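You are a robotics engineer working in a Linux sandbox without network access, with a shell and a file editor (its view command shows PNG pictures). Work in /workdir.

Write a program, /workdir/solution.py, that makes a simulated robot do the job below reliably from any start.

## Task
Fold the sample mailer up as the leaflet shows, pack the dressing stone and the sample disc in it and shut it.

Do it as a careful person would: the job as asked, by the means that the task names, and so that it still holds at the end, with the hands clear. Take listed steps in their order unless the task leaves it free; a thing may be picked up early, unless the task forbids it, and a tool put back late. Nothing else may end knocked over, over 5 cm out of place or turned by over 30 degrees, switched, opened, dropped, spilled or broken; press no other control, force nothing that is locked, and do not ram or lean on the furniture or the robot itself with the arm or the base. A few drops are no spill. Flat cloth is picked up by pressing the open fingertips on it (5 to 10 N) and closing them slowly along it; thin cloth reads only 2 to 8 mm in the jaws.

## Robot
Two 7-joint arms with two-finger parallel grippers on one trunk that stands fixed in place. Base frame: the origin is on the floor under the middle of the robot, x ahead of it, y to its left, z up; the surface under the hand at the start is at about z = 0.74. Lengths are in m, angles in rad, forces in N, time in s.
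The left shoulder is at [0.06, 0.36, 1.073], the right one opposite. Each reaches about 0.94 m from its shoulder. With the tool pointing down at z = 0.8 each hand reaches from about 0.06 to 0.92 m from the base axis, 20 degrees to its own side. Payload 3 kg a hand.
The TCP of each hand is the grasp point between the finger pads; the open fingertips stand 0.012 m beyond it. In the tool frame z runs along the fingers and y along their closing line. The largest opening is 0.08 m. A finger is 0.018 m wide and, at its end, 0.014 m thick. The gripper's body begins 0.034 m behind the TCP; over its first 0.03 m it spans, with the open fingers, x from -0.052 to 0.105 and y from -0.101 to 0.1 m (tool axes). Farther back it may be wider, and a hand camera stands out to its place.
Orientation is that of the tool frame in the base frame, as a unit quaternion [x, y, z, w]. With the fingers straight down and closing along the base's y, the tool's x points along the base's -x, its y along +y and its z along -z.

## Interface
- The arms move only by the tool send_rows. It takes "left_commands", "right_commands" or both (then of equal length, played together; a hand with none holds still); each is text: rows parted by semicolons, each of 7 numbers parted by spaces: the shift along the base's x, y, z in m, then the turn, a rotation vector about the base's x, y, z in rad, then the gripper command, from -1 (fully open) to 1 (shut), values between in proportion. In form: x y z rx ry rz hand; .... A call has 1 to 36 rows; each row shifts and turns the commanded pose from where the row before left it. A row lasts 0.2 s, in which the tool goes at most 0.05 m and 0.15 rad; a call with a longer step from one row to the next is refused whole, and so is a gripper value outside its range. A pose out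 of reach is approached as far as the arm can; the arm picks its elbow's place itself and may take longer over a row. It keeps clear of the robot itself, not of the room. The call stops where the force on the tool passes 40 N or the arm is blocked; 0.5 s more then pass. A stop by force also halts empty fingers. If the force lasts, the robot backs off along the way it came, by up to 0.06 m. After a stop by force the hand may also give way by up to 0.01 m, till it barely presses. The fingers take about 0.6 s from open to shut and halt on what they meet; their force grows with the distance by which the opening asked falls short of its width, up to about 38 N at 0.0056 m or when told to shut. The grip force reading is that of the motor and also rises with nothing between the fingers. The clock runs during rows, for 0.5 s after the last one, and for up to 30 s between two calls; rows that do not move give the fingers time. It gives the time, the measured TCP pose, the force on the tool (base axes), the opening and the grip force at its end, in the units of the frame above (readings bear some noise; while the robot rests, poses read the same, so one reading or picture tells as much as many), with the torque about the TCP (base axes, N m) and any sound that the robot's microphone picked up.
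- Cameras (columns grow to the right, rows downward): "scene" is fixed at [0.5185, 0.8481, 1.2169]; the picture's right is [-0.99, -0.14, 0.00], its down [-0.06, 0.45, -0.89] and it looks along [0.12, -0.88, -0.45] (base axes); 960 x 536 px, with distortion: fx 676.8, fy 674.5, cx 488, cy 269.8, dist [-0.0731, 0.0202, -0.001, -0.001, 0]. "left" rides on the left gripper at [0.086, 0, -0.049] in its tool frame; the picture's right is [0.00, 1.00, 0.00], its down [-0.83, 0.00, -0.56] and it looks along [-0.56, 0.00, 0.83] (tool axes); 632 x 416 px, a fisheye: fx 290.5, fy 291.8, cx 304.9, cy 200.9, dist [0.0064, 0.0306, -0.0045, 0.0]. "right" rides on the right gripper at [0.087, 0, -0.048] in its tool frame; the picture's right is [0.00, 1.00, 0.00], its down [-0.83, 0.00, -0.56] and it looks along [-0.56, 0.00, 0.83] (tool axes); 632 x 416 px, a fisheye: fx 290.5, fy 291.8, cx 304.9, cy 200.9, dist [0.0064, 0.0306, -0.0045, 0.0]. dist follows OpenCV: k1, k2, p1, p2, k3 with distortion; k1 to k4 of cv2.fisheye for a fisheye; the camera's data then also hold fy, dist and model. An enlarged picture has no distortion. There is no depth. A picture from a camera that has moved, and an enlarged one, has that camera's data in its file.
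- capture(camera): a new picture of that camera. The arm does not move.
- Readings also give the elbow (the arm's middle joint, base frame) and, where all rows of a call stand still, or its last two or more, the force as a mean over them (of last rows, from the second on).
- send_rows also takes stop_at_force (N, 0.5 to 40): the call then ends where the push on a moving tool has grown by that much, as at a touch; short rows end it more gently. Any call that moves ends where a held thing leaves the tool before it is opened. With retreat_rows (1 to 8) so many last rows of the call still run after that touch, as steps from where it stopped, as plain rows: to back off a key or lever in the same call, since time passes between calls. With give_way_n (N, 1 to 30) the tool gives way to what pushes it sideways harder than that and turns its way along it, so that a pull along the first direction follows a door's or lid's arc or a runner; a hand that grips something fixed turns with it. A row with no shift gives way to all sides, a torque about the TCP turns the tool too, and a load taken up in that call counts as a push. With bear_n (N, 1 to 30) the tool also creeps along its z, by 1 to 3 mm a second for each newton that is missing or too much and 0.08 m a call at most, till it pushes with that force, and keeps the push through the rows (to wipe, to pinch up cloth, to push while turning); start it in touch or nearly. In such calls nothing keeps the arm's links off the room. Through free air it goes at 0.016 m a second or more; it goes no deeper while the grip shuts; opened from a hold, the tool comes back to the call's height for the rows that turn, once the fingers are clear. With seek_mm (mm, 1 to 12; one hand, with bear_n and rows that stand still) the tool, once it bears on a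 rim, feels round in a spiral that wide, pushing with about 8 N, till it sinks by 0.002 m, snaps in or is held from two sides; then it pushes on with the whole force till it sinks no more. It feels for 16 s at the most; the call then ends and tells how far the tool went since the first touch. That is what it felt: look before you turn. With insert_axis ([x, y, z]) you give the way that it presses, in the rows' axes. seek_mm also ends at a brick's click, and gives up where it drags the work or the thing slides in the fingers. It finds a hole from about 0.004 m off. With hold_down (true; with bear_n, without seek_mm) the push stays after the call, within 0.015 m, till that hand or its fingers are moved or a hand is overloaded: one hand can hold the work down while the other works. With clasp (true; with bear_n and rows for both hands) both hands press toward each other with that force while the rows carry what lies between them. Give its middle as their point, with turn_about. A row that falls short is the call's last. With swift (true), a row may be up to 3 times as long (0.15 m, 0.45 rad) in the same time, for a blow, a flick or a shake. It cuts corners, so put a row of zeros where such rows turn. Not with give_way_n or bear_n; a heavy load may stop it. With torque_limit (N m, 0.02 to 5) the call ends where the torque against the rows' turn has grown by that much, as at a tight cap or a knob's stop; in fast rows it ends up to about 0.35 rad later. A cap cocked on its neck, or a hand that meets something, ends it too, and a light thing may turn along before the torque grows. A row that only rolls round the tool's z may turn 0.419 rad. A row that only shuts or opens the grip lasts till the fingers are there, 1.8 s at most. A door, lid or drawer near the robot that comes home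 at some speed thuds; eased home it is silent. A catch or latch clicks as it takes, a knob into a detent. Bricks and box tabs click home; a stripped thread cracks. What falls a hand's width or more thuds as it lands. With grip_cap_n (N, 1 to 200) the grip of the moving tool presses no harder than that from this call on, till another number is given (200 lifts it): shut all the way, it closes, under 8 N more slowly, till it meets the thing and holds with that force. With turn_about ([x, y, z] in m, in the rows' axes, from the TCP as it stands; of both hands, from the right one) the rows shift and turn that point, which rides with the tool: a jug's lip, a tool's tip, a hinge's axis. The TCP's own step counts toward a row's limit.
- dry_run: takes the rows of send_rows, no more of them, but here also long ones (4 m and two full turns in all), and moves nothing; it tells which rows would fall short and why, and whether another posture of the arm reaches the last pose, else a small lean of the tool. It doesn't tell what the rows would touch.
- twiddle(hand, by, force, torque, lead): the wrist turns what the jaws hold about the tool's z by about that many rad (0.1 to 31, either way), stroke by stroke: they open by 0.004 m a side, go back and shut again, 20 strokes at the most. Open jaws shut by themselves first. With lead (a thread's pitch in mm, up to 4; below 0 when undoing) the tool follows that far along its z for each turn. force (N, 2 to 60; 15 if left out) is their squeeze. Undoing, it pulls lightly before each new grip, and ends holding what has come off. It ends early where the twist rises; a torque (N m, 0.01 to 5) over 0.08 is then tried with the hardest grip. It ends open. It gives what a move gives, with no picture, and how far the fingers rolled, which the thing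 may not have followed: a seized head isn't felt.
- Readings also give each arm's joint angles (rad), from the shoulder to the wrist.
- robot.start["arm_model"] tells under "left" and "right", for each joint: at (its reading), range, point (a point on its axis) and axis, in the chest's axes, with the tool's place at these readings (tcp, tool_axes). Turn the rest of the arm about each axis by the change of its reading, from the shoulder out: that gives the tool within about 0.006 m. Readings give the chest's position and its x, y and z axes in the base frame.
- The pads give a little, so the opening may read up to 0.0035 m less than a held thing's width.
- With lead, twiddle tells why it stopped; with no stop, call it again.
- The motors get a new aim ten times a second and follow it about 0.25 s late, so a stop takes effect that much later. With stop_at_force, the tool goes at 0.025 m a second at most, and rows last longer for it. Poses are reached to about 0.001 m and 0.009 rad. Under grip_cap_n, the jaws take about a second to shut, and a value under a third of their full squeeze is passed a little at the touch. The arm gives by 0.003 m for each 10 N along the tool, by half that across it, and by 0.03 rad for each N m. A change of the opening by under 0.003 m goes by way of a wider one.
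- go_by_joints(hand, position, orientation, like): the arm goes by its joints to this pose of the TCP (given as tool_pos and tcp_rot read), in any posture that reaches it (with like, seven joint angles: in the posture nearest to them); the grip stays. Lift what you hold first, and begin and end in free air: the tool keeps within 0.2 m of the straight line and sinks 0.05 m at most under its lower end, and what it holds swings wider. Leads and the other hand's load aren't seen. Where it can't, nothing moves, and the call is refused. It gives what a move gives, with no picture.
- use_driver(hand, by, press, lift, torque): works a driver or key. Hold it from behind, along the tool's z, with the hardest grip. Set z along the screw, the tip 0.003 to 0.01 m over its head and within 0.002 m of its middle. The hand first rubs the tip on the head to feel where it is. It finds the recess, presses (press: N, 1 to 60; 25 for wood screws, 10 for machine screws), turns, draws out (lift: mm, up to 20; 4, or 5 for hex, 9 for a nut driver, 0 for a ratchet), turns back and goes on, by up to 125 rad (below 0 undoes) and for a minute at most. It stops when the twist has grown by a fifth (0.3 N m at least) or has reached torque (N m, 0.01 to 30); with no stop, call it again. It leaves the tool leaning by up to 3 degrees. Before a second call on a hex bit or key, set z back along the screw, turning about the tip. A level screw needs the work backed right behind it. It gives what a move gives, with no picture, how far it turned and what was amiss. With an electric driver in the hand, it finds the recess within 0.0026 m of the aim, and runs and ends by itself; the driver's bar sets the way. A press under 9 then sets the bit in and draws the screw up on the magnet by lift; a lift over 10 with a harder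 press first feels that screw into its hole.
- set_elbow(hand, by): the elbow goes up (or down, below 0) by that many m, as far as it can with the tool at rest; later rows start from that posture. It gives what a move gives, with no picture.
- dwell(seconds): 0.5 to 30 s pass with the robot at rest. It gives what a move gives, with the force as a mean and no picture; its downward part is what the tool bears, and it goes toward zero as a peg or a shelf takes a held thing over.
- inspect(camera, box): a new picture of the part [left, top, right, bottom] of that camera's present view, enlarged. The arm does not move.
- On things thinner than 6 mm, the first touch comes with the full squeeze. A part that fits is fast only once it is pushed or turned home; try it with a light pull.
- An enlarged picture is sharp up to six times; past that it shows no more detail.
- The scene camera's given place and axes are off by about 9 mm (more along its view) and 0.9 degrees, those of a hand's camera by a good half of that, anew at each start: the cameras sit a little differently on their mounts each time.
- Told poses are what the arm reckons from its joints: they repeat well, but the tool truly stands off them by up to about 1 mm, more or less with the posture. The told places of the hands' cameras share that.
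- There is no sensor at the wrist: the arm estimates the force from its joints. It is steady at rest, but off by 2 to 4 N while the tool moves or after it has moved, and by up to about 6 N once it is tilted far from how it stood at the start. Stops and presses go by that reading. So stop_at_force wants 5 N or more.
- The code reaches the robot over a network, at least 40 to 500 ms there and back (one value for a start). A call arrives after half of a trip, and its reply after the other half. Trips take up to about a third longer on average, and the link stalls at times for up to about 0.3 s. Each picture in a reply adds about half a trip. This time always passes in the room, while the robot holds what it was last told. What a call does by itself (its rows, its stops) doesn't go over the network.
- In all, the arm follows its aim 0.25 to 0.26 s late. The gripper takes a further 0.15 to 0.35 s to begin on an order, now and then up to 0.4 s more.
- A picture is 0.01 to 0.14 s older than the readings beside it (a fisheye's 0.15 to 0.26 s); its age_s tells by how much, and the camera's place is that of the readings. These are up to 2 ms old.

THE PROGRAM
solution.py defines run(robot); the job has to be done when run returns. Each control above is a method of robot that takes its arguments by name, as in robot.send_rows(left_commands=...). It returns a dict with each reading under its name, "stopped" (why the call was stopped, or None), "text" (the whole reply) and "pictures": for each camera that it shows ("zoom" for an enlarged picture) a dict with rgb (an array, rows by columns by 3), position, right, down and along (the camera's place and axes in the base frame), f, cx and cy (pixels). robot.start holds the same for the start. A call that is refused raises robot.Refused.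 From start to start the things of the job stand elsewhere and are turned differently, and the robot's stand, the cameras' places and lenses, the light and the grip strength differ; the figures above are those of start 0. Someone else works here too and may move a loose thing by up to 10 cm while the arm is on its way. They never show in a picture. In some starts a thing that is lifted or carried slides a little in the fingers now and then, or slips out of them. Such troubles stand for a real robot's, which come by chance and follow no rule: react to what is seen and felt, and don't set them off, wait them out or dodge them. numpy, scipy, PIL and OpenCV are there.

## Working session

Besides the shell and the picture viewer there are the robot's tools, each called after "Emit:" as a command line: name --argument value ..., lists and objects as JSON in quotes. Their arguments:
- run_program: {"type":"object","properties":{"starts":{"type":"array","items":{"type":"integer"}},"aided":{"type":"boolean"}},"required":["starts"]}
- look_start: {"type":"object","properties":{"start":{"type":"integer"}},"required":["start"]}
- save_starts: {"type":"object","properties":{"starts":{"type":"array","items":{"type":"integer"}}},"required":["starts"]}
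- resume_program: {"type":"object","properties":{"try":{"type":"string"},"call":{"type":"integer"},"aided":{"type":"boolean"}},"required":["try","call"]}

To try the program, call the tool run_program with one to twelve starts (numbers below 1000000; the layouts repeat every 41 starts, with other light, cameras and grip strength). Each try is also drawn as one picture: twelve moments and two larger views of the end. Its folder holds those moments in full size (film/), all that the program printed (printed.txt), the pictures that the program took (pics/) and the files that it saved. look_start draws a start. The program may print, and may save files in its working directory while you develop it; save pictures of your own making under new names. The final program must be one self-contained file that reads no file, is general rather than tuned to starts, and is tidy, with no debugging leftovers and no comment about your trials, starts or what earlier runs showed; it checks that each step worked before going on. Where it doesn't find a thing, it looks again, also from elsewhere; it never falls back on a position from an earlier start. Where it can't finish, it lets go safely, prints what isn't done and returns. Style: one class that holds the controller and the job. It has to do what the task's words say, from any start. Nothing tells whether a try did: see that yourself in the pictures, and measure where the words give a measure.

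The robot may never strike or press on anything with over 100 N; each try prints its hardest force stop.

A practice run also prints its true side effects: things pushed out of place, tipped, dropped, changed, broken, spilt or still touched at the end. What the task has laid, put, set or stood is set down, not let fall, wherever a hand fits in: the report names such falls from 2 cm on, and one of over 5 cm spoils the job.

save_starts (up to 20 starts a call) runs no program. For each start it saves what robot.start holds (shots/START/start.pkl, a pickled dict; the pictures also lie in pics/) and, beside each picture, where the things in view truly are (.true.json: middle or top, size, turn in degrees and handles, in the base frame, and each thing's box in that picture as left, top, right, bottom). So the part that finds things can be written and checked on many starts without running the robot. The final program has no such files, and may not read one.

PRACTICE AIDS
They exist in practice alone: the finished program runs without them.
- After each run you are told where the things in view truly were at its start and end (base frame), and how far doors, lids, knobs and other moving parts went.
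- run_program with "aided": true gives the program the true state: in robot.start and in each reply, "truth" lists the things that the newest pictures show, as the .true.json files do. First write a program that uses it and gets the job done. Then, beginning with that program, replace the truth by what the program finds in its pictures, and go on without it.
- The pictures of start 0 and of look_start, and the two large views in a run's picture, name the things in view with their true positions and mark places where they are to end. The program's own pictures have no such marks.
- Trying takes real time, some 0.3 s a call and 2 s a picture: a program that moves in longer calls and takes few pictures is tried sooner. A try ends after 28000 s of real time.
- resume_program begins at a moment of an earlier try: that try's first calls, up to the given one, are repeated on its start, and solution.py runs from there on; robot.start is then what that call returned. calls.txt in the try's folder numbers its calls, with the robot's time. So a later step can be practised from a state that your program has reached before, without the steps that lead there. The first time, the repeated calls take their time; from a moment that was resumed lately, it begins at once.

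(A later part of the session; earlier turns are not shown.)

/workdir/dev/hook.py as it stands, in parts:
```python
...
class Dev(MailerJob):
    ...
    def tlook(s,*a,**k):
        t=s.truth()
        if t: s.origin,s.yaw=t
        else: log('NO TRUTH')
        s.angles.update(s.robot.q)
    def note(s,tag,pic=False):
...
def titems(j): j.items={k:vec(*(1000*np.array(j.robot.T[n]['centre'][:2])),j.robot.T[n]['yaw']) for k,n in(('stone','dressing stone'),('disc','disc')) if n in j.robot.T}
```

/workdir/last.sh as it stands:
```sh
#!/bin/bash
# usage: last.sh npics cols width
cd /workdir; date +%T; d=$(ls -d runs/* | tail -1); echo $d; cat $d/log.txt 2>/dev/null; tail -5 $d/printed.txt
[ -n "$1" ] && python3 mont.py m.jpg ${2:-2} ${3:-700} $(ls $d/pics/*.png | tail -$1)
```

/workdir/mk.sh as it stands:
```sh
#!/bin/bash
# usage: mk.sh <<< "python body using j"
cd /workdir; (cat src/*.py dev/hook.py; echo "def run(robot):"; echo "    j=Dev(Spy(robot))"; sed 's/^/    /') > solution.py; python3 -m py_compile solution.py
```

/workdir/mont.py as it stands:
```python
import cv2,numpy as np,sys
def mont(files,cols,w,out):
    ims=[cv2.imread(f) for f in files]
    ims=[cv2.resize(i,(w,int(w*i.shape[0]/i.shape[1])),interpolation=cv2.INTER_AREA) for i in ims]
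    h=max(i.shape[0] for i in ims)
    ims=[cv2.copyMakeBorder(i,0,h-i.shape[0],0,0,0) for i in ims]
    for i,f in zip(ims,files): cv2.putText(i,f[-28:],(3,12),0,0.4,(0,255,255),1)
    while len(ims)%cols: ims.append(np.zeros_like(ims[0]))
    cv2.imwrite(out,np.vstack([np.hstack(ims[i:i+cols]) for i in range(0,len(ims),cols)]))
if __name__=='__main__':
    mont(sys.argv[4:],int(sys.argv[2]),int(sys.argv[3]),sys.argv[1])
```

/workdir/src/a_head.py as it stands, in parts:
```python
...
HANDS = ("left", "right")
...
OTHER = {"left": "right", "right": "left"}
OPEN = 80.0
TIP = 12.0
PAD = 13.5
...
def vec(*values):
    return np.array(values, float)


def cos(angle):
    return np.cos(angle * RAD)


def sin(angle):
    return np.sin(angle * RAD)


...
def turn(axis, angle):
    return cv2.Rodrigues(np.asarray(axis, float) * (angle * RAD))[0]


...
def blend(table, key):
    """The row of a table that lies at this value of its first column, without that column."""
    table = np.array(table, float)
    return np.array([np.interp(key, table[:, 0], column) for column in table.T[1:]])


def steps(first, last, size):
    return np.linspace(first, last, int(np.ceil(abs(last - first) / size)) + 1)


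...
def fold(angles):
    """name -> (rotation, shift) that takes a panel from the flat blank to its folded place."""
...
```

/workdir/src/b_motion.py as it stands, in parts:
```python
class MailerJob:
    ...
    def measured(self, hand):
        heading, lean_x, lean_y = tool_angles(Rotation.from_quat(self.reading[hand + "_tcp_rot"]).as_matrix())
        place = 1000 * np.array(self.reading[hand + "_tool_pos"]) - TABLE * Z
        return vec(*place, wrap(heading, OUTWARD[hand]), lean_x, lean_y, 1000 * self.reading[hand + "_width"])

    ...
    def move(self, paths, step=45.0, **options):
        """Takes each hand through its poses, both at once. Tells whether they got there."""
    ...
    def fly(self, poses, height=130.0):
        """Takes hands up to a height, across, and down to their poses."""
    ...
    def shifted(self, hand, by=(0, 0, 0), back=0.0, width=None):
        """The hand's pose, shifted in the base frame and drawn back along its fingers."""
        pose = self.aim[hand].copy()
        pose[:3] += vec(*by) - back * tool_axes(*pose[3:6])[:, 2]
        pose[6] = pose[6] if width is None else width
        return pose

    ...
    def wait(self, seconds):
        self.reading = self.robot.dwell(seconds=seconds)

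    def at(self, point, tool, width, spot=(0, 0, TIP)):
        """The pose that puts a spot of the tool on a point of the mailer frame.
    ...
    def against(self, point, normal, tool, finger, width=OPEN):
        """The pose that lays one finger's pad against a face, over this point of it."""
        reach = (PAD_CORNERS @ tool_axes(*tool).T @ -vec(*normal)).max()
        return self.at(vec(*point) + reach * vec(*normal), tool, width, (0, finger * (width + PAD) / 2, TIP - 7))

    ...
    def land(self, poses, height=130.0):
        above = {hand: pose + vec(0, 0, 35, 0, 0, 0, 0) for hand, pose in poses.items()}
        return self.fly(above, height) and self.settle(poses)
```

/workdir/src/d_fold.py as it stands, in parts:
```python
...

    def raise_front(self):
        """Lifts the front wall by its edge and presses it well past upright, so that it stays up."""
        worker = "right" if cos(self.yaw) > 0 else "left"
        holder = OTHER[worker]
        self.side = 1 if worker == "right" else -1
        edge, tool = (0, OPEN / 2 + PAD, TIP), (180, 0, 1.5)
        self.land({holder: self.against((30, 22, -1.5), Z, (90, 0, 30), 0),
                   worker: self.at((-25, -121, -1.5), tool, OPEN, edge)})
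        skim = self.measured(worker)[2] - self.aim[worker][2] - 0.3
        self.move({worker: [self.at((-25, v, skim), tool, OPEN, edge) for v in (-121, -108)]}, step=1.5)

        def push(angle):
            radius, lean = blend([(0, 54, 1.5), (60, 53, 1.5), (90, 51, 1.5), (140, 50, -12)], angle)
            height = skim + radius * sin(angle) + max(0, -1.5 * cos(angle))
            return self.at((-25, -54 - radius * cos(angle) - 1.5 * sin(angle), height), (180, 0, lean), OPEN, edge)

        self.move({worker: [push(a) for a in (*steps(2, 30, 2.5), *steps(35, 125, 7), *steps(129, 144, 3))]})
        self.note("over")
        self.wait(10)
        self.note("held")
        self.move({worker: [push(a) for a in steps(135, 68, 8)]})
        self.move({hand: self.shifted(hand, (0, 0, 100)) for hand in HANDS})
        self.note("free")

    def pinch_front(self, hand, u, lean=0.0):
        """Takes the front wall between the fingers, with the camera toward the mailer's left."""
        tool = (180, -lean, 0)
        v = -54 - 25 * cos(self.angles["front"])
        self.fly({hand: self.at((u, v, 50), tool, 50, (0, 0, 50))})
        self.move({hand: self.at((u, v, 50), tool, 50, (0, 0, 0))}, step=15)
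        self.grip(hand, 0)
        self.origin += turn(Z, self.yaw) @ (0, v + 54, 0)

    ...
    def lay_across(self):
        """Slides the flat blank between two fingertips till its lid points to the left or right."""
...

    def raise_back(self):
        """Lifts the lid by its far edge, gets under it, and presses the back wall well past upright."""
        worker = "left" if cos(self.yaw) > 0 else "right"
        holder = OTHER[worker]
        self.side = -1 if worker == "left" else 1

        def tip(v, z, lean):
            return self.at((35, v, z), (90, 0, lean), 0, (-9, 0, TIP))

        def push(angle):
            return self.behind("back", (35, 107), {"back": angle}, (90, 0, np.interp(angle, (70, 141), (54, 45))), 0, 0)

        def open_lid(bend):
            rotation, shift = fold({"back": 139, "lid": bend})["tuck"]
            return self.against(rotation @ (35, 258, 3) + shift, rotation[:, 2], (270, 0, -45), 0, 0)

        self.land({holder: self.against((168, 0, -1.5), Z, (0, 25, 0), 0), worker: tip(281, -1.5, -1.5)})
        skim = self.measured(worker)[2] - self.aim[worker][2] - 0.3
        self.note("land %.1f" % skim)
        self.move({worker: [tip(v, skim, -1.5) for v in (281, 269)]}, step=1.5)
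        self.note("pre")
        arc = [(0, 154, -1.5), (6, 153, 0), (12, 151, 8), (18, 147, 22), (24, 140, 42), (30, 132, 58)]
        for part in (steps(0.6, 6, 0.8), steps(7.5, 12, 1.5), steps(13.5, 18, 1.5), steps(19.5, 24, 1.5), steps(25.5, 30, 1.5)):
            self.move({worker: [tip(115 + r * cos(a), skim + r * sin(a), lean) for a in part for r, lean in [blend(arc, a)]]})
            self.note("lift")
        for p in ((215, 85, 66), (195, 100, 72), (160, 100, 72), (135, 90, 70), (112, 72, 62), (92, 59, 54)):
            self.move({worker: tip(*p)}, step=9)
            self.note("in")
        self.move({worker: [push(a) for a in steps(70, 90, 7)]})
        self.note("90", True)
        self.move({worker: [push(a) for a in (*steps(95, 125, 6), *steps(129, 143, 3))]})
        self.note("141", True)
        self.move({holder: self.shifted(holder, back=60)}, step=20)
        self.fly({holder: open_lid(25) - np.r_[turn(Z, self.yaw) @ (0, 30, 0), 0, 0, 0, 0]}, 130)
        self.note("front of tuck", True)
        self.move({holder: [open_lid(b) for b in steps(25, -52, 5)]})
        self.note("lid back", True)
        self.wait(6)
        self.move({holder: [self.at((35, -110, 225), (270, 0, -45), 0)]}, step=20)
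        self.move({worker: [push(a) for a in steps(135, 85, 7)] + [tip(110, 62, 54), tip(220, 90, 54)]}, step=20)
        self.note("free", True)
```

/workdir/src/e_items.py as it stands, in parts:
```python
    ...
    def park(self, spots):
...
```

Emit:
resume_program --try "023_start16" --call 22 --aided true

```text
start 16: the program ran to its end; ended at 112 s after 29 calls; force stops 0; side effects: none; picture: runs/024_start16/film.png
truly, at the start (base frame, m): sample mailer middle [0.529, 0.054, 0.741], turned -108.0 degrees; dressing stone middle [0.575, -0.263, 0.748], turned 28.0 degrees; sample mailer inside top [0.533, 0.053, 0.743], turned -108.0 degrees; sample disc middle [0.755, 0.285, 0.748], turned 93.0 degrees; sample mailer right inner wall middle [0.471, -0.128, 0.741], turned to 0.0 degrees (shut 90.0, open 0.0); sample mailer right wall top middle [0.481, -0.096, 0.741], turned to 0.0 degrees (shut 90.0, open 0.0); sample mailer left front ear middle [0.485, 0.188, 0.741], turned to -0.0 degrees (shut 90.0, open 0.0); sample mailer right outer wall middle [0.492, -0.064, 0.741], turned to -0.0 degrees (shut 90.0, open 0.0); sample mailer right back ear middle [0.574, -0.079, 0.741], turned to 0.0 degrees (shut 90.0, open 0.0); sample mailer left wall top middle [0.577, 0.205, 0.741], turned to 0.0 degrees (shut 90.0, open 0.0); sample mailer left inner wall middle [0.588, 0.236, 0.741], turned to 0.0 degrees (shut 90.0, open 0.0); sample mailer left outer wall middle [0.567, 0.172, 0.741], turned to -0.0 degrees (shut 90.0, open 0.0); sample mailer right front ear middle [0.416, -0.029, 0.741], turned to -0.0 degrees (shut 90.0, open 0.0); sample mailer right lid wing middle [0.658, -0.096, 0.741], turned to 0.0 degrees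 (shut 90.0, open 0.0); sample mailer front wall middle [0.449, 0.08, 0.741], turned to 0.0 degrees (shut 90.0, open 0.0); sample mailer left back ear middle [0.643, 0.137, 0.741], turned to 0.0 degrees (shut 90.0, open 0.0)
truly, at the end (base frame, m): sample mailer middle [0.582, -0.004, 0.742], turned -174.0 degrees; dressing stone middle [0.59, -0.45, 0.748], turned 45.0 degrees; sample mailer inside top [0.582, -0.007, 0.743], turned -174.0 degrees; sample disc middle [0.59, 0.45, 0.748], turned 48.0 degrees; sample mailer tuck flap middle [0.606, -0.249, 0.746], turned to 9.9 degrees (shut 90.0, open 0.0); sample mailer lid middle [0.598, -0.17, 0.742], turned to 0.1 degrees (shut 90.0, open 0.0); sample mailer right lid wing middle [0.494, -0.181, 0.742], turned to 0.1 degrees (shut 90.0, open 0.0); sample mailer back wall middle [0.59, -0.088, 0.742], turned to -0.1 degrees (shut 90.0, open 0.0); sample mailer left lid wing middle [0.702, -0.16, 0.742], turned to 0.0 degrees (shut 90.0, open 0.0); sample mailer right back ear middle [0.477, -0.097, 0.742], turned to 1.2 degrees (shut 90.0, open 0.0); sample mailer front wall middle [0.576, 0.055, 0.771], turned to 81.1 degrees (shut 90.0, open 0.0); sample mailer right front ear middle [0.463, 0.044, 0.77], turned to -1.0 degrees (shut 90.0, open 0.0); sample mailer left back ear middle [0.703, -0.075, 0.742], turned to 0.1 degrees (shut 90.0, open 0.0); sample mailer left front ear middle [0.689, 0.066, 0.77], turned to -1.0 degrees (shut 90.0, open 0.0); sample mailer right outer wall middle [0.458, -0.016, 0.742], turned to -0.0 degrees (shut 90.0, open 0.0); sample mailer right wall top middle [0.425, -0.019, 0.742], turned to -0.3 degrees (shut 90.0, open 0.0)
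truly, parts that move: sample mailer right inner wall turns from 90 (shut) to 0 (open) degrees: 0 at the start, 0 to 0.6 on the way, 0.3 at the end; sample mailer right wall top turns from 90 (shut) to 0 (open) degrees: 0 at the start, -0.5 to 0 on the way, -0.3 at the end; sample mailer left front ear turns from 90 (shut) to 0 (open) degrees: -0 at the start, -4.8 to 0.2 on the way, -1 at the end; sample mailer right outer wall turns from 90 (shut) to 0 (open) degrees: -0 at the start, -0.2 to 0.5 on the way, -0 at the end; sample mailer right back ear turns from 90 (shut) to 0 (open) degrees: 0 at the start, 0 to 1.3 on the way, 1.2 at the end; sample mailer left wall top turns from 90 (shut) to 0 (open) degrees: 0 at the start, 0 to 0.1 on the way, 0.1 at the end; sample mailer left inner wall turns from 90 (shut) to 0 (open) degrees: 0 at the start, 0 to 0 on the way, 0 at the end; sample mailer left outer wall turns from 90 (shut) to 0 (open) degrees: -0 at the start, -0 to 0.4 on the way, -0 at the end
```

```bash
cd /workdir && ./last.sh 5 3 520
```

```text
16:27:17
runs/024_start16
#1 F t=61 front=81 d=[0. 0.] 0.0 tilt0
#3 land 1.4 t=66 front=81 d=[-0.2  0.3] -0.0 tilt0 |l e=[-0.5  0.2  4.7] F=[ 0  0 13] |r e=[-0.6  0.   1.7] F=[3 3 3]
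#4 pre t=69 front=81 d=[ 0.1 -2.1] 0.5 tilt0 |l e=[-0.2 -0.5  4.6] F=[ 1 -3 14] |r e=[-1.6  3.5  0.5] F=[-3 12 -2]
#5 lift t=71 front=81 back=2 lid=3 d=[ 0.3 -2.9] 0.7 tilt0 |l e=[-0.2 -0.8  4.6] F=[ 2 -4 15] |r e=[-1.5  3.9  0.1] F=[-1  9  0]
#6 lift t=72 front=81 back=3 lid=7 tuck=4 d=[ 0.6 -5.1] 1.1 tilt0 |l e=[-0.3 -1.3  4.5] F=[ 2 -6 16] |r e=[-2.4  4.3  1.9] F=[-4 12 -1]
#7 lift t=74 front=81 back=2 lid=11 tuck=11 d=[ 1.2 -7.3] 1.7 tilt0 |l e=[-0.2 -1.6  4.5] F=[ 3 -8 14] |r e=[-3.4  5.4  2.6] F=[-5 14  0]
#8 lift t=75 front=81 tuck=12 d=[ 1.1 -6.6] 1.8 tilt0 |l e=[-0.4 -0.1  4.6] F=[ 2 -2 13]
#9 lift t=76 front=81 tuck=12 d=[ 1.1 -6.5] 1.8 tilt0 |l e=[-0.4 -0.1  4.6] F=[ 1 -2 15]
#10 in t=78 front=81 tuck=12 d=[ 1.1 -6.5] 1.8 tilt0 |l e=[-0.4 -0.1  4.6] F=[ 2 -2 15]
#11 in t=79 front=81 tuck=12 d=[ 1.1 -6.5] 1.8 tilt0 |l e=[-0.4 -0.1  4.6] F=[ 2 -2 14]
#12 in t=80 front=81 tuck=12 d=[ 1.1 -6.5] 1.8 tilt0 |l e=[-0.4 -0.1  4.6] F=[ 1 -2 14]
#13 in t=81 front=81 tuck=6 d=[ 1.1 -6.7] 1.9 tilt0 |l e=[-0.4  0.   4.6] F=[ 2 -2 13]
#14 in t=83 front=81 tuck=8 d=[ 1.1 -6.6] 1.8 tilt0 |l e=[-0.4  0.   4.6] F=[ 1 -1 13]
#15 in t=84 front=81 tuck=10 d=[ 1.1 -6.5] 1.9 tilt0 |l e=[-0.4  0.   4.6] F=[ 1 -1 13]
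#16 90 t=85 front=81 tuck=10 d=[ 1.2 -6.7] 2.0 tilt0 |l e=[-0.4  0.   4.6] F=[ 2 -2 13]
#19 141 t=88 front=81 tuck~10 d=[ 1.1 -6.5] 1.9 tilt0 |l e=[-0.5  0.1  4.6] F=[ 1 -2 14]
#22 front of tuck t=95 front=81 tuck~10 d=[ 2.3 -6.6] 1.8 tilt0
#24 lid back t=100 front=81 tuck~10 d=[ 2.3 -6.6] 1.8 tilt0
#28 free t=112 front=81 tuck=10 d=[ 2.3 -6.6] 1.8 tilt0
```

View /workdir/m.jpg

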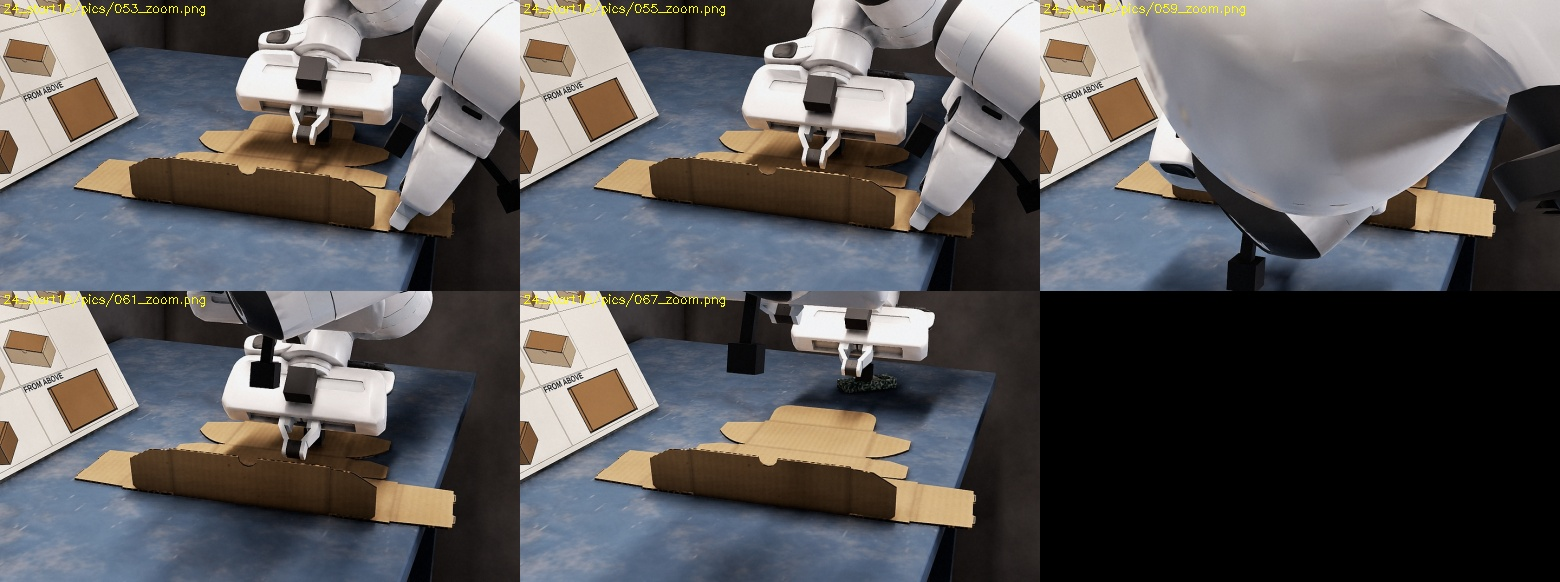

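```bash
cd /workdir && python3 - <<'E'
p='src/d_fold.py'; s=open(p).read()
i=s.index('        skim = self.measured(worker)[2] - self.aim[worker][2] - 0.3\n        self.note("land %.1f" % skim)')
k=s.index('        self.move({worker: [push(a) for a in steps(70, 90, 7)]})')
s=s[:i]+'''        skim = self.measured(worker)[2] - self.aim[worker][2] - 0.3
        self.note("land %.1f" % skim)
        self.move({worker: [tip(v, skim, -1.5) for v in (281, 270)]}, step=1.5)
        give = (self.measured(worker) - self.aim[worker])[:3] @ turn(Z, self.yaw)[:, 1]
        self.note("pre")
        for part in (steps(0, 6, 0.8), steps(7.5, 18, 1.5), steps(20, 34, 2), steps(37, 52, 3)):
            self.move({worker: [tip(111 + give + 155.5 * cos(a), skim + 155.5 * sin(a), -1.5) for a in part]})
            self.note("lift")
        self.move({worker: [tip(250, 140, 10), tip(300, 100, 30), tip(295, 33, 40)]})
        self.note("let go")
        for p in ((255, 33, 40), (232, 62, 55), (215, 85, 66), (195, 100, 72), (160, 100, 72), (135, 90, 70), (112, 72, 62), (92, 59, 54)):
            self.move({worker: tip(*p)}, step=9)
            self.note("in")
'''+s[k:]
open(p,'w').write(s)
E
./mk.sh <<'E'
j.robot.capture(camera='scene'); j.tlook(); j.note('F'); j.raise_back()
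E
```

```text
(no output)
```

Emit:
resume_program --try "023_start16" --call 22 --aided true

```text
start 16: the program ran to its end; ended at 118 s after 31 calls; force stops 1, the hardest at 40 N; side effects: none; picture: runs/025_start16/film.png
truly, at the start (base frame, m): sample mailer middle [0.529, 0.054, 0.741], turned -108.0 degrees; dressing stone middle [0.575, -0.263, 0.748], turned 28.0 degrees; sample mailer inside top [0.533, 0.053, 0.743], turned -108.0 degrees; sample disc middle [0.755, 0.285, 0.748], turned 93.0 degrees; sample mailer right inner wall middle [0.471, -0.128, 0.741], turned to 0.0 degrees (shut 90.0, open 0.0); sample mailer right wall top middle [0.481, -0.096, 0.741], turned to 0.0 degrees (shut 90.0, open 0.0); sample mailer left front ear middle [0.485, 0.188, 0.741], turned to -0.0 degrees (shut 90.0, open 0.0); sample mailer right outer wall middle [0.492, -0.064, 0.741], turned to -0.0 degrees (shut 90.0, open 0.0); sample mailer right back ear middle [0.574, -0.079, 0.741], turned to 0.0 degrees (shut 90.0, open 0.0); sample mailer left wall top middle [0.577, 0.205, 0.741], turned to 0.0 degrees (shut 90.0, open 0.0); sample mailer left inner wall middle [0.588, 0.236, 0.741], turned to 0.0 degrees (shut 90.0, open 0.0); sample mailer left outer wall middle [0.567, 0.172, 0.741], turned to -0.0 degrees (shut 90.0, open 0.0); sample mailer right front ear middle [0.416, -0.029, 0.741], turned to -0.0 degrees (shut 90.0, open 0.0); sample mailer right lid wing middle [0.658, -0.096, 0.741], turned to 0.0 degrees (shut 90.0, open 0.0); sample mailer front wall middle [0.449, 0.08, 0.741], turned to 0.0 degrees (shut 90.0, open 0.0); sample mailer left back ear middle [0.643, 0.137, 0.741], turned to 0.0 degrees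 (shut 90.0, open 0.0)
truly, at the end (base frame, m): sample mailer middle [0.491, 0.2, 0.742], turned -139.0 degrees; dressing stone middle [0.59, -0.452, 0.748], turned 45.0 degrees; sample mailer inside top [0.493, 0.197, 0.743], turned -139.0 degrees; sample disc middle [0.59, 0.45, 0.748], turned 48.0 degrees; sample mailer lid middle [0.599, 0.075, 0.757], turned to 17.6 degrees (shut 90.0, open 0.0); sample mailer back wall middle [0.546, 0.136, 0.741], turned to 0.2 degrees (shut 90.0, open 0.0); sample mailer tuck flap middle [0.648, 0.019, 0.782], turned to 1.1 degrees (shut 90.0, open 0.0); sample mailer right lid wing middle [0.52, 0.007, 0.758], turned to 1.2 degrees (shut 90.0, open 0.0); sample mailer right back ear middle [0.459, 0.063, 0.742], turned to 0.5 degrees (shut 90.0, open 0.0); sample mailer left lid wing middle [0.678, 0.144, 0.757], turned to 0.0 degrees (shut 90.0, open 0.0); sample mailer front wall middle [0.451, 0.245, 0.771], turned to 79.0 degrees (shut 90.0, open 0.0); sample mailer left back ear middle [0.631, 0.212, 0.742], turned to 0.1 degrees (shut 90.0, open 0.0); sample mailer right outer wall middle [0.397, 0.119, 0.742], turned to 0.0 degrees (shut 90.0, open 0.0); sample mailer right front ear middle [0.366, 0.171, 0.77], turned to -0.9 degrees (shut 90.0, open 0.0); sample mailer right wall top middle [0.371, 0.096, 0.742], turned to -0.1 degrees (shut 90.0, open 0.0); sample mailer left outer wall middle [0.584, 0.281, 0.742], turned to 0.0 degrees (shut 90.0, open 0.0)
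truly, parts that move: sample mailer right inner wall turns from 90 (shut) to 0 (open) degrees: 0 at the start, 0 to 0.5 on the way, 0.1 at the end; sample mailer right wall top turns from 90 (shut) to 0 (open) degrees: 0 at the start, -0.7 to 0 on the way, -0.1 at the end; sample mailer left front ear turns from 90 (shut) to 0 (open) degrees: -0 at the start, -1 to -0 on the way, -0.9 at the end; sample mailer right outer wall turns from 90 (shut) to 0 (open) degrees: -0 at the start, -1.8 to 1.7 on the way, 0 at the end; sample mailer right back ear turns from 90 (shut) to 0 (open) degrees: 0 at the start, 0 to 0.5 on the way, 0.5 at the end; sample mailer left wall top turns from 90 (shut) to 0 (open) degrees: 0 at the start, 0 to 0.1 on the way, 0.1 at the end; sample mailer left inner wall turns from 90 (shut) to 0 (open) degrees: 0 at the start, 0 to 0 on the way, 0 at the end; sample mailer left outer wall turns from 90 (shut) to 0 (open) degrees: -0 at the start, -0 to 0.3 on the way, 0 at the end
```

```bash
cd /workdir && ./last.sh 5 3 520
```

```text
16:30:35
runs/025_start16
#1 F t=61 front=81 d=[0. 0.] 0.0 tilt0
#3 land 1.6 t=66 front=81 d=[-0.1  0.1] 0.0 tilt0 |l e=[ 0.1 -0.2  4.7] F=[ 1 -1 14]
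#4 pre t=69 front=81 d=[ 0. -2.] 0.6 tilt0 |l e=[ 0.1 -0.6  4.7] F=[ 1 -2 14] |r e=[-1.6  2.9  0.3] F=[-3 11 -2]
#5 lift t=71 front=81 back=2 lid=3 d=[ 0.1 -2.5] 0.6 tilt0 |l e=[ 0.1 -0.8  4.7] F=[ 2 -3 15] |r e=[-1.5  2.9 -0. ] F=[-2 10  0]
#6 lift t=74 front=81 back=5 lid=10 tuck=5 d=[ 0.3 -3.5] 1.0 tilt0 |l e=[ 0.2 -1.   4.7] F=[ 2 -4 14] |r e=[-1.   3.1  1. ] F=[-3 11  1]
#7 lift t=76 front=81 back=5 lid=23 tuck=10 d=[ 0.2 -4.7] 1.2 tilt0 |l e=[ 0.2 -1.2  4.7] F=[ 3 -4 14] |r e=[-1.5  3.3  1.3] F=[-1 10  2]
#8 lift t=78 front=81 lid=47 tuck=9 d=[ 0.  -4.9] 1.3 tilt0 |l e=[ 0.1 -1.1  4.7] F=[ 3 -4 14] |r e=[-0.9  1.2  1.5] F=[1 7 4]
TEXT #9 ['stopped in row 7 (right hand): the force on the tool passed its limit at 40 N (the readings are from after the stop); the commanded pose is now the measured one']
#9 let go t=80 front=81 lid=15 d=[ 0.3 -3.4] 0.8 tilt0 rw=10.2
#10 in t=81 front=81 lid=16 d=[ 0.  -6.2] 1.2 tilt0
#11 in t=83 front=81 back=2 lid=23 d=[  0.2 -16.8] 1.5 tilt0
#12 in t=84 front=81 back=4 lid=26 d=[ -0.  -20.2] 2.4 tilt2
#13 in t=85 front=81 back=6 lid=31 d=[ -0.3 -23.9] 3.4 tilt3
#14 in t=86 front=81 back=8 lid=37 d=[ -1.4 -33.5] 6.4 tilt4 |r e=[0.3 0.8 0.9] F=[ 1  4 -4]
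#15 in t=88 front=80 back=8 lid=39 Ro=2 d=[  3.6 -58.5] 8.8 tilt2 |r e=[-0.3  1.4  0.3] F=[ 1  5 -1]
#16 in t=89 front=79 back=6 lid=33 d=[ 13.8 -95. ] 10.8 tilt0
#17 in t=90 front=79 back=6 lid=31 tuck=2 d=[  19.7 -114.5] 14.4 tilt0
#18 90 t=91 front=79 back=8 lid=33 tuck=2 d=[  29.5 -135.2] 21.4 tilt1
#21 141 t=94 front=79 back=6 lid=32 Rw=6 d=[  71.5 -188.6] 37.4 tilt1 |r e=[0.  0.4 0.6] F=[-1  4 -3]
#24 front of tuck t=102 front=79 back=2 lid=21 Ro=-2 d=[  78.6 -210.8] 37.6 tilt3
#26 lid back t=106 front=79 back=2 lid=21 Ro=-2 d=[  79.  -214.4] 37.3 tilt2
#30 free t=118 front=79 lid=18 d=[  79.3 -215.9] 37.1 tilt0
```

View /workdir/m.jpg

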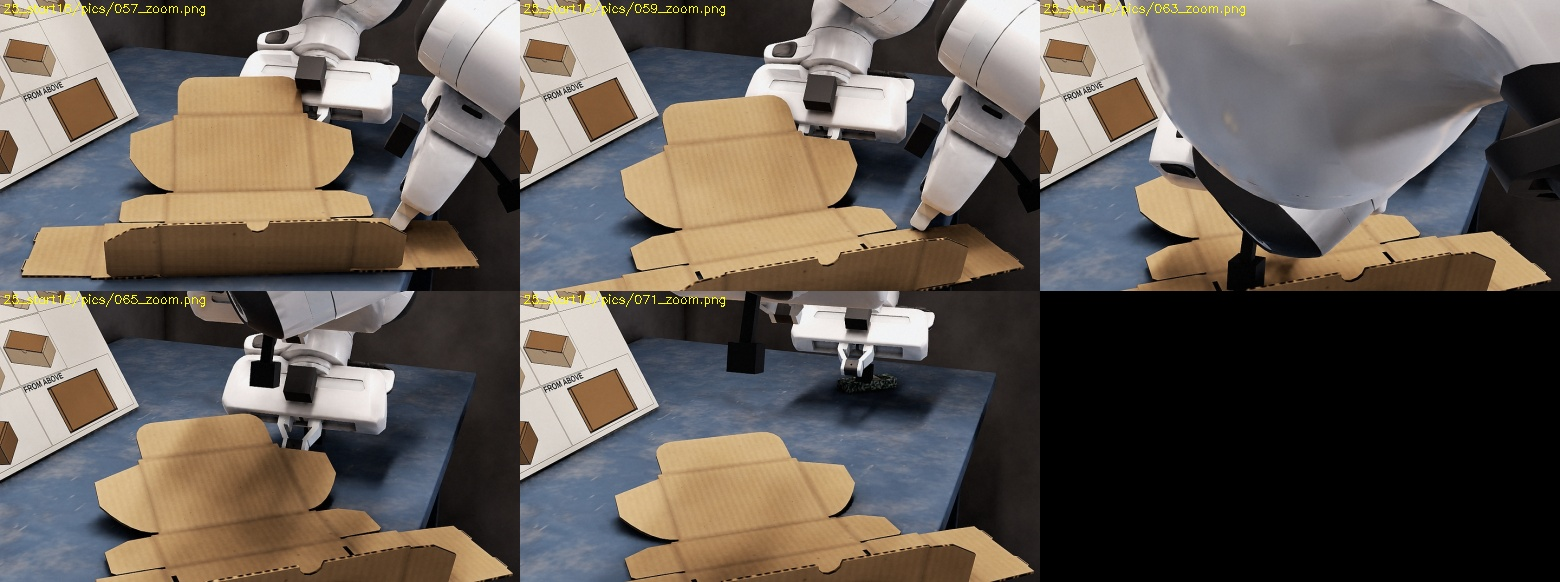

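```bash
cd /workdir && ./mk.sh <<'E'
j.bench=vec(580,0); j.tlook(); titems(j); j.park({'stone':(460,-450),'disc':(460,450)}); j.tlook(); j.lay_across(); j.tlook(); j.note('B'); j.raise_front(); j.tlook(); j.note('F'); j.raise_back()
E
```

```text
(no output)
```

Emit:
run_program --starts '[16]' --aided true

```text
start 16: the program ran to its end; ended at 122 s after 51 calls; force stops 0; side effects: none; picture: runs/026_start16/film.png
truly, at the start (base frame, m): sample mailer middle [0.529, 0.054, 0.741], turned -108.0 degrees; dressing stone middle [0.575, -0.263, 0.748], turned 28.0 degrees; sample mailer inside top [0.533, 0.053, 0.743], turned -108.0 degrees; sample disc middle [0.755, 0.285, 0.748], turned 93.0 degrees; sample mailer right inner wall middle [0.471, -0.128, 0.741], turned to 0.0 degrees (shut 90.0, open 0.0); sample mailer right wall top middle [0.481, -0.096, 0.741], turned to 0.0 degrees (shut 90.0, open 0.0); sample mailer left front ear middle [0.485, 0.188, 0.741], turned to -0.0 degrees (shut 90.0, open 0.0); sample mailer right outer wall middle [0.492, -0.064, 0.741], turned to -0.0 degrees (shut 90.0, open 0.0); sample mailer right back ear middle [0.574, -0.079, 0.741], turned to 0.0 degrees (shut 90.0, open 0.0); sample mailer left wall top middle [0.577, 0.205, 0.741], turned to 0.0 degrees (shut 90.0, open 0.0); sample mailer left inner wall middle [0.588, 0.236, 0.741], turned to 0.0 degrees (shut 90.0, open 0.0); sample mailer left outer wall middle [0.567, 0.172, 0.741], turned to -0.0 degrees (shut 90.0, open 0.0); sample mailer right front ear middle [0.416, -0.029, 0.741], turned to -0.0 degrees (shut 90.0, open 0.0); sample mailer right lid wing middle [0.658, -0.096, 0.741], turned to 0.0 degrees (shut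 90.0, open 0.0); sample mailer front wall middle [0.449, 0.08, 0.741], turned to 0.0 degrees (shut 90.0, open 0.0); sample mailer left back ear middle [0.643, 0.137, 0.741], turned to 0.0 degrees (shut 90.0, open 0.0)
truly, at the end (base frame, m): sample mailer middle [0.58, -0.008, 0.741], turned -172.0 degrees; dressing stone middle [0.46, -0.45, 0.748], turned 45.0 degrees; sample mailer inside top [0.581, -0.012, 0.743], turned -172.0 degrees; sample disc middle [0.46, 0.45, 0.748], turned 48.0 degrees; sample mailer lid middle [0.593, -0.094, 0.817], turned to 86.9 degrees (shut 90.0, open 0.0); sample mailer right lid wing middle [0.489, -0.109, 0.818], turned to -1.0 degrees (shut 90.0, open 0.0); sample mailer back wall middle [0.592, -0.088, 0.755], turned to 27.1 degrees (shut 90.0, open 0.0); sample mailer right back ear middle [0.479, -0.103, 0.755], turned to 0.2 degrees (shut 90.0, open 0.0); sample mailer tuck flap middle [0.588, -0.063, 0.89], turned to -1.2 degrees (shut 90.0, open 0.0); sample mailer left lid wing middle [0.696, -0.079, 0.818], turned to -1.0 degrees (shut 90.0, open 0.0); sample mailer front wall middle [0.568, 0.075, 0.747], turned to 9.8 degrees (shut 90.0, open 0.0); sample mailer left back ear middle [0.704, -0.071, 0.755], turned to 0.1 degrees (shut 90.0, open 0.0); sample mailer right front ear middle [0.456, 0.058, 0.746], turned to 0.0 degrees (shut 90.0, open 0.0); sample mailer right outer wall middle [0.458, -0.025, 0.742], turned to 0.2 degrees (shut 90.0, open 0.0); sample mailer left front ear middle [0.681, 0.09, 0.747], turned to 0.4 degrees (shut 90.0, open 0.0); sample mailer right wall top middle [0.424, -0.03, 0.742], turned to -0.4 degrees (shut 90.0, open 0.0)
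truly, parts that move: sample mailer right inner wall turns from 90 (shut) to 0 (open) degrees: 0 at the start, 0 to 0.7 on the way, 0.4 at the end; sample mailer right wall top turns from 90 (shut) to 0 (open) degrees: 0 at the start, -0.5 to 0.2 on the way, -0.4 at the end; sample mailer left front ear turns from 90 (shut) to 0 (open) degrees: -0 at the start, -0 to 0.7 on the way, 0.4 at the end; sample mailer right outer wall turns from 90 (shut) to 0 (open) degrees: -0 at the start, -1.2 to 0.2 on the way, 0.2 at the end; sample mailer right back ear turns from 90 (shut) to 0 (open) degrees: 0 at the start, 0 to 0.2 on the way, 0.2 at the end; sample mailer left wall top turns from 90 (shut) to 0 (open) degrees: 0 at the start, 0 to 0.1 on the way, 0.1 at the end; sample mailer left inner wall turns from 90 (shut) to 0 (open) degrees: 0 at the start, 0 to 0 on the way, 0 at the end; sample mailer left outer wall turns from 90 (shut) to 0 (open) degrees: -0 at the start, -0 to 0.7 on the way, 0.1 at the end
```

```bash
cd /workdir && ./last.sh 5 3 520 | tail -n +11
```

```text
#19 over t=50 front=12 d=[-1.5  6.7] 1.1 tilt0 |r e=[-1.4  2.2  4.9] F=[1 5 9]
#20 held t=61 front=12 d=[-1.5  6.7] 1.1 tilt0 |r e=[-1.4  2.1  4.9] F=[1 5 8]
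#22 free t=65 front=12 d=[-1.1  6.5] 1.2 tilt0
#22 F t=65 front=12 d=[0. 0.] 0.0 tilt0
#24 land 1.4 t=70 front=12 d=[-0.1  0.1] -0.0 tilt0 |l e=[-0.4  1.3  4.7] F=[ 1  1 14]
#25 pre t=72 front=12 d=[-0.1 -1.4] 0.4 tilt0 |l e=[-0.3  0.9  4.7] F=[ 1 -2 15] |r e=[-0.2  3.2  0.2] F=[-2  8 -1]
#26 lift t=75 front=12 back=2 lid=3 d=[-0.2 -2. ] 0.5 tilt0 |l e=[-0.5  0.5  4.5] F=[ 2 -3 14] |r e=[-0.4  2.9  0.2] F=[-1  8 -2]
#27 lift t=77 front=12 back=6 lid=8 tuck=3 d=[ 0.1 -3. ] 0.8 tilt0 |l e=[-0.4  0.3  4.5] F=[ 2 -3 15] |r e=[-0.6  3.3  0.9] F=[-1  9 -1]
#28 lift t=79 front=12 back=6 lid=21 tuck=10 d=[ 0.  -4.2] 1.0 tilt0 |l e=[-0.5  0.   4.5] F=[ 3 -4 16] |r e=[-1.1  3.4  1.8] F=[-1 12  2]
#29 lift t=81 front=12 lid=46 tuck=10 d=[ 0.1 -4.5] 1.1 tilt0 |l e=[-0.5  0.   4.5] F=[ 2 -3 15] |r e=[-0.1  1.7  1.7] F=[-2  6  2]
#30 let go t=83 front=12 lid=14 d=[-0.  -3.3] 0.9 tilt0 |l e=[-0.6  0.3  4.5] F=[ 2 -3 15]
#31 in t=84 front=12 lid=16 d=[-0.  -3.8] 0.9 tilt0 |l e=[-0.7  0.3  4.5] F=[ 2 -2 14]
#32 in t=86 front=12 lid=27 d=[-0.  -6.1] 1.5 tilt0 |l e=[-0.5  0.   4.5] F=[ 3 -5 15] |r e=[-1.5  6.1  2.3] F=[-2 13  2]
#33 in t=87 front=12 back=6 lid=31 d=[ 0.  -6.4] 1.6 tilt0 |l e=[-0.5  0.1  4.5] F=[ 2 -3 14] |r e=[ 0.5 -0.   0.5] F=[ 2  2 -5]
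#34 in t=89 front=12 back=9 lid=38 d=[ 0.1 -6.3] 1.6 tilt0 |l e=[-0.5  0.2  4.5] F=[ 2 -3 14] |r e=[0.4 0.2 0.1] F=[ 3  4 -3]
#35 in t=90 front=12 back=7 lid=54 d=[ 0.1 -6.3] 1.6 tilt0 |l e=[-0.6  0.3  4.5] F=[ 1 -3 14] |r e=[0.  1.5 0.4] F=[1 5 0]
#36 in t=91 front=12 back=6 lid=67 d=[ 0.  -6.7] 1.7 tilt0 |l e=[-0.7  0.4  4.5] F=[ 1 -1 14] |r e=[ 0.3  0.8 -0.3] F=[ 2  5 -1]
#37 in t=93 front=12 back=2 lid=86 d=[-0.  -6.6] 1.7 tilt0 |l e=[-0.7  0.5  4.5] F=[ 1 -1 13] |r e=[0.5 0.8 0.2] F=[ 0  5 -2]
#38 in t=94 front=12 lid=108 d=[ 0.1 -6.7] 1.7 tilt0 |l e=[-0.6  0.6  4.6] F=[ 2 -3 14]
#39 90 t=95 front=12 back=10 lid=134 d=[-0.1 -7.3] 1.9 tilt0 |l e=[-0.7  0.5  4.6] F=[ 0 -2 15] |r e=[-0.7  1.7  0.2] F=[ 2  7 -2]
#41 141 t=98 front=10 back=60 lid=140 tuck=-7 Rw=-5 Lw=-9 d=[-0.1 -9.6] 2.6 tilt0 |l e=[-0.7  0.4  4.6] F=[ 1 -2 14] |r e=[-0.8  0.4  5.4] F=[ 1  3 11]
#44 front of tuck t=105 front=10 back=59 lid=140 tuck=-6 Rw=-8 Lw=-12 d=[-0.2 -9.5] 2.6 tilt0 |r e=[-0.4 -1.1  4.3] F=[ 1  1 11]
#46 lid back t=109 front=10 back=58 lid=141 tuck=-5 Rw=-8 Lw=-13 d=[-0.1 -9.4] 2.6 tilt0 |r e=[-0.5 -1.1  4.1] F=[ 0  0 10]
#50 free t=122 front=10 back=27 lid=87 d=[ 3.6 -4.9] 4.1 tilt0
```

View /workdir/m.jpg

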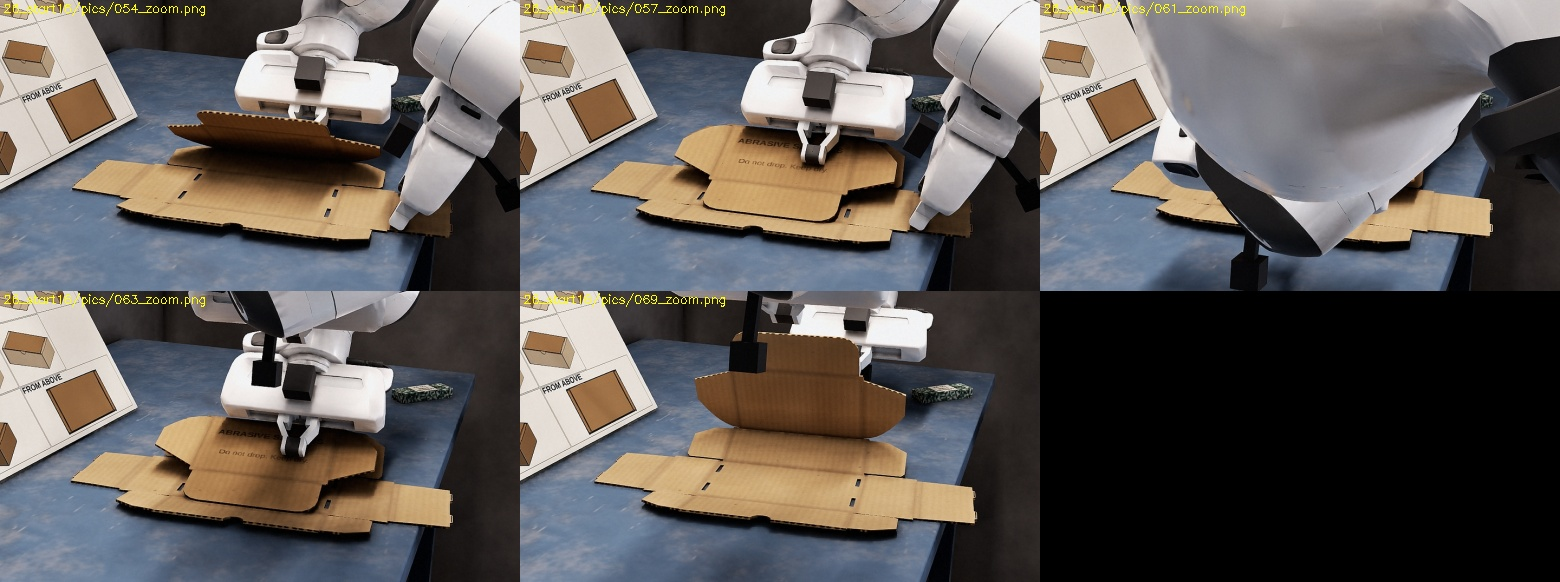

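```bash
cd /workdir && python3 - <<'E'
p='src/b_motion.py'; s=open(p).read()
s+='''
    def give(self, hand):
        """How far something keeps the hand from its aim."""
        return (self.measured(hand) - self.aim[hand])[:3]

    def bear_down(self, hand, sag=6.5):
        """Presses a landed hand down until its arm gives by this much."""
        return self.move({hand: self.shifted(hand, (0, 0, np.clip(self.give(hand)[2] - sag, -6, 3)))}, step=1.2)

'''
open(p,'w').write(s)
p='src/d_fold.py'; s=open(p).read()
i=s.index("    def raise_front(self):"); k=s.index("    def pinch_front")
s=s[:i]+'''    def prise(self, hand, tip, length, arc):
        """Presses a landed fingertip against a panel's edge and takes the edge up by friction.

        tip(out, z) is the pose with the fingertip that far out from the crease and that high;
        arc holds rows of (angle, mm of pressure on the edge, step in degrees).
        Returns tip, corrected by where the table and the edge were felt.
        """
        skim = self.give(hand)[2] - 0.3
        outward = (tip(1, 0) - tip(0, 0))[:3]
        self.move({hand: tip(length + 7, skim)}, step=1.5)
        for out in (length - 4, length - 8, length - 12):
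            self.move({hand: tip(out, skim)}, step=1.5)
            if self.give(hand) @ outward > 1.3:
                break
        felt = out + self.give(hand) @ outward - length
        self.note("edge skim %.1f felt %.1f" % (skim, felt))
        path, angle = [], 0.0
        while angle < arc[-1][0]:
            pressure, step = blend(arc, angle)
            path.append(tip(felt + (length - pressure) * cos(angle), skim + (length - pressure) * sin(angle)))
            angle += step
        self.move({hand: path})
        self.note("prised")
        return felt, skim

    def raise_front(self):
        """Lifts the front wall by its edge and presses it well past upright, so that it stays up."""
        worker = "right" if cos(self.yaw) > 0 else "left"
        holder = OTHER[worker]
        self.side = 1 if worker == "right" else -1

        def tip(out, z, lean=1.5):
            return self.at((-25, -54 - out, z), (180, 0, lean), OPEN, (0, OPEN / 2 + PAD, TIP))

        def push(angle):
            radius, lean = blend([(10, 53, 1.5), (60, 52, 1.5), (90, 51, 1.5), (140, 50, -12)], angle)
            return tip(felt + radius * cos(angle) + 1.5 * sin(angle), skim + radius * sin(angle) - 1.5 * cos(angle), lean)

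        self.land({holder: self.against((30, 22, -1.5), Z, (90, 0, 30), 0), worker: tip(67.4, -1.5)})
        self.bear_down(holder)
        felt, skim = self.prise(worker, tip, 60.4, [(0, 4.5, 2.5), (30, 5, 5), (72, 6, 7)])
        self.move({worker: [tip(felt + out, z) for out, z in ((30, 62), (58, 45), (66, 25), (62, 12))]})
        self.note("again")
        self.move({worker: [push(a) for a in (*steps(14, 125, 8), *steps(129, 144, 3))]})
        self.note("over")
        self.wait(10)
        self.move({worker: [push(a) for a in steps(135, 68, 8)]})
        self.move({hand: self.shifted(hand, (0, 0, 100)) for hand in HANDS})
        self.note("free")

'''+s[k:]
i=s.index("    def raise_back(self):")
s=s[:i]+'''    def raise_back(self):
        """Lifts the lid, presses the back wall well past upright, and bends the lid back meanwhile."""
        worker = "left" if cos(self.yaw) > 0 else "right"
        holder = OTHER[worker]
        self.side = -1 if worker == "left" else 1

        def tip(out, z, lean=-1.5):
            return self.at((45, 115 + out, z), (90, 0, lean), 0, (-9, 0, TIP))

        def push(angle):
            radius = np.interp(angle, (100, 130), (64, 51))
            return self.at((45, 54 + felt + radius * cos(angle) + 2 * sin(angle), 1.5 + radius * sin(angle) - 2 * cos(angle)),
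                           (90, 0, 45), 0)

        def open_lid(bend):
            rotation, shift = fold({"back": 139, "lid": bend})["tuck"]
            return self.at(rotation @ (35, 258, 3) + shift + felt * Y, (270, 0, np.interp(bend, (25, 42), (-60, -40))), 0, (-9, 0, TIP))

        self.land({holder: self.against((168, 0, -1.5), Z, (0, 25, 0), 0), worker: tip(166, -1.5)})
        self.bear_down(holder)
        felt, _ = self.prise(worker, tip, 159, [(0, 3.5, 0.8), (15, 3, 2), (35, 3.5, 3), (60, 5.5, 4), (76, 6, 4)])
        felt -= 2
        self.move({worker: [tip(75, 165, 10), tip(150, 125, 30), tip(185, 70, 40), tip(175, 29, 40)]})
        self.note("let go")
        for p in ((147, 29, 40), (139, 55, 52), (127, 80, 64), (95, 100, 70), (55, 98, 70), (25, 60, 52), (-2, 13, 30)):
            self.move({worker: tip(felt + p[0], *p[1:])}, step=12)
            self.note("in")
        for p in ((-5, 27, 34), (-14, 42, 39), (-25, 55, 43), (-37, 64.5, 45)):
            self.move({worker: tip(felt + p[0], *p[1:])}, step=6)
            self.note("up")
        self.move({worker: [push(a) for a in steps(68, 100, 7)]})
        self.note("100", True)
        self.move({worker: [push(a) for a in (*steps(105, 125, 5), *steps(129, 144, 3))]})
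        self.note("141", True)
        self.move({holder: self.shifted(holder, back=60)}, step=20)
        self.fly({holder: open_lid(42) - np.r_[turn(Z, self.yaw) @ (0, 35, 0), 0, 0, 0, 0]}, 130)
        self.note("front of tuck")
        self.move({holder: [open_lid(b) for b in steps(42, -54, 5)]})
        self.note("lid back", True)
        self.wait(6)
        self.move({holder: [self.at((35, -110, 225), (270, 0, -60), 0)]}, step=20)
        self.move({worker: [push(a) for a in steps(135, 85, 7)] + [tip(-5, 62, 52), tip(105, 90, 52)]}, step=20)
        self.note("free", True)

'''
open(p,'w').write(s)
E
./mk.sh <<'E'
j.robot.capture(camera='scene'); j.tlook(); j.raise_front(); j.tlook(); j.note('F'); j.raise_back()
E
```

```text
(no output)
```

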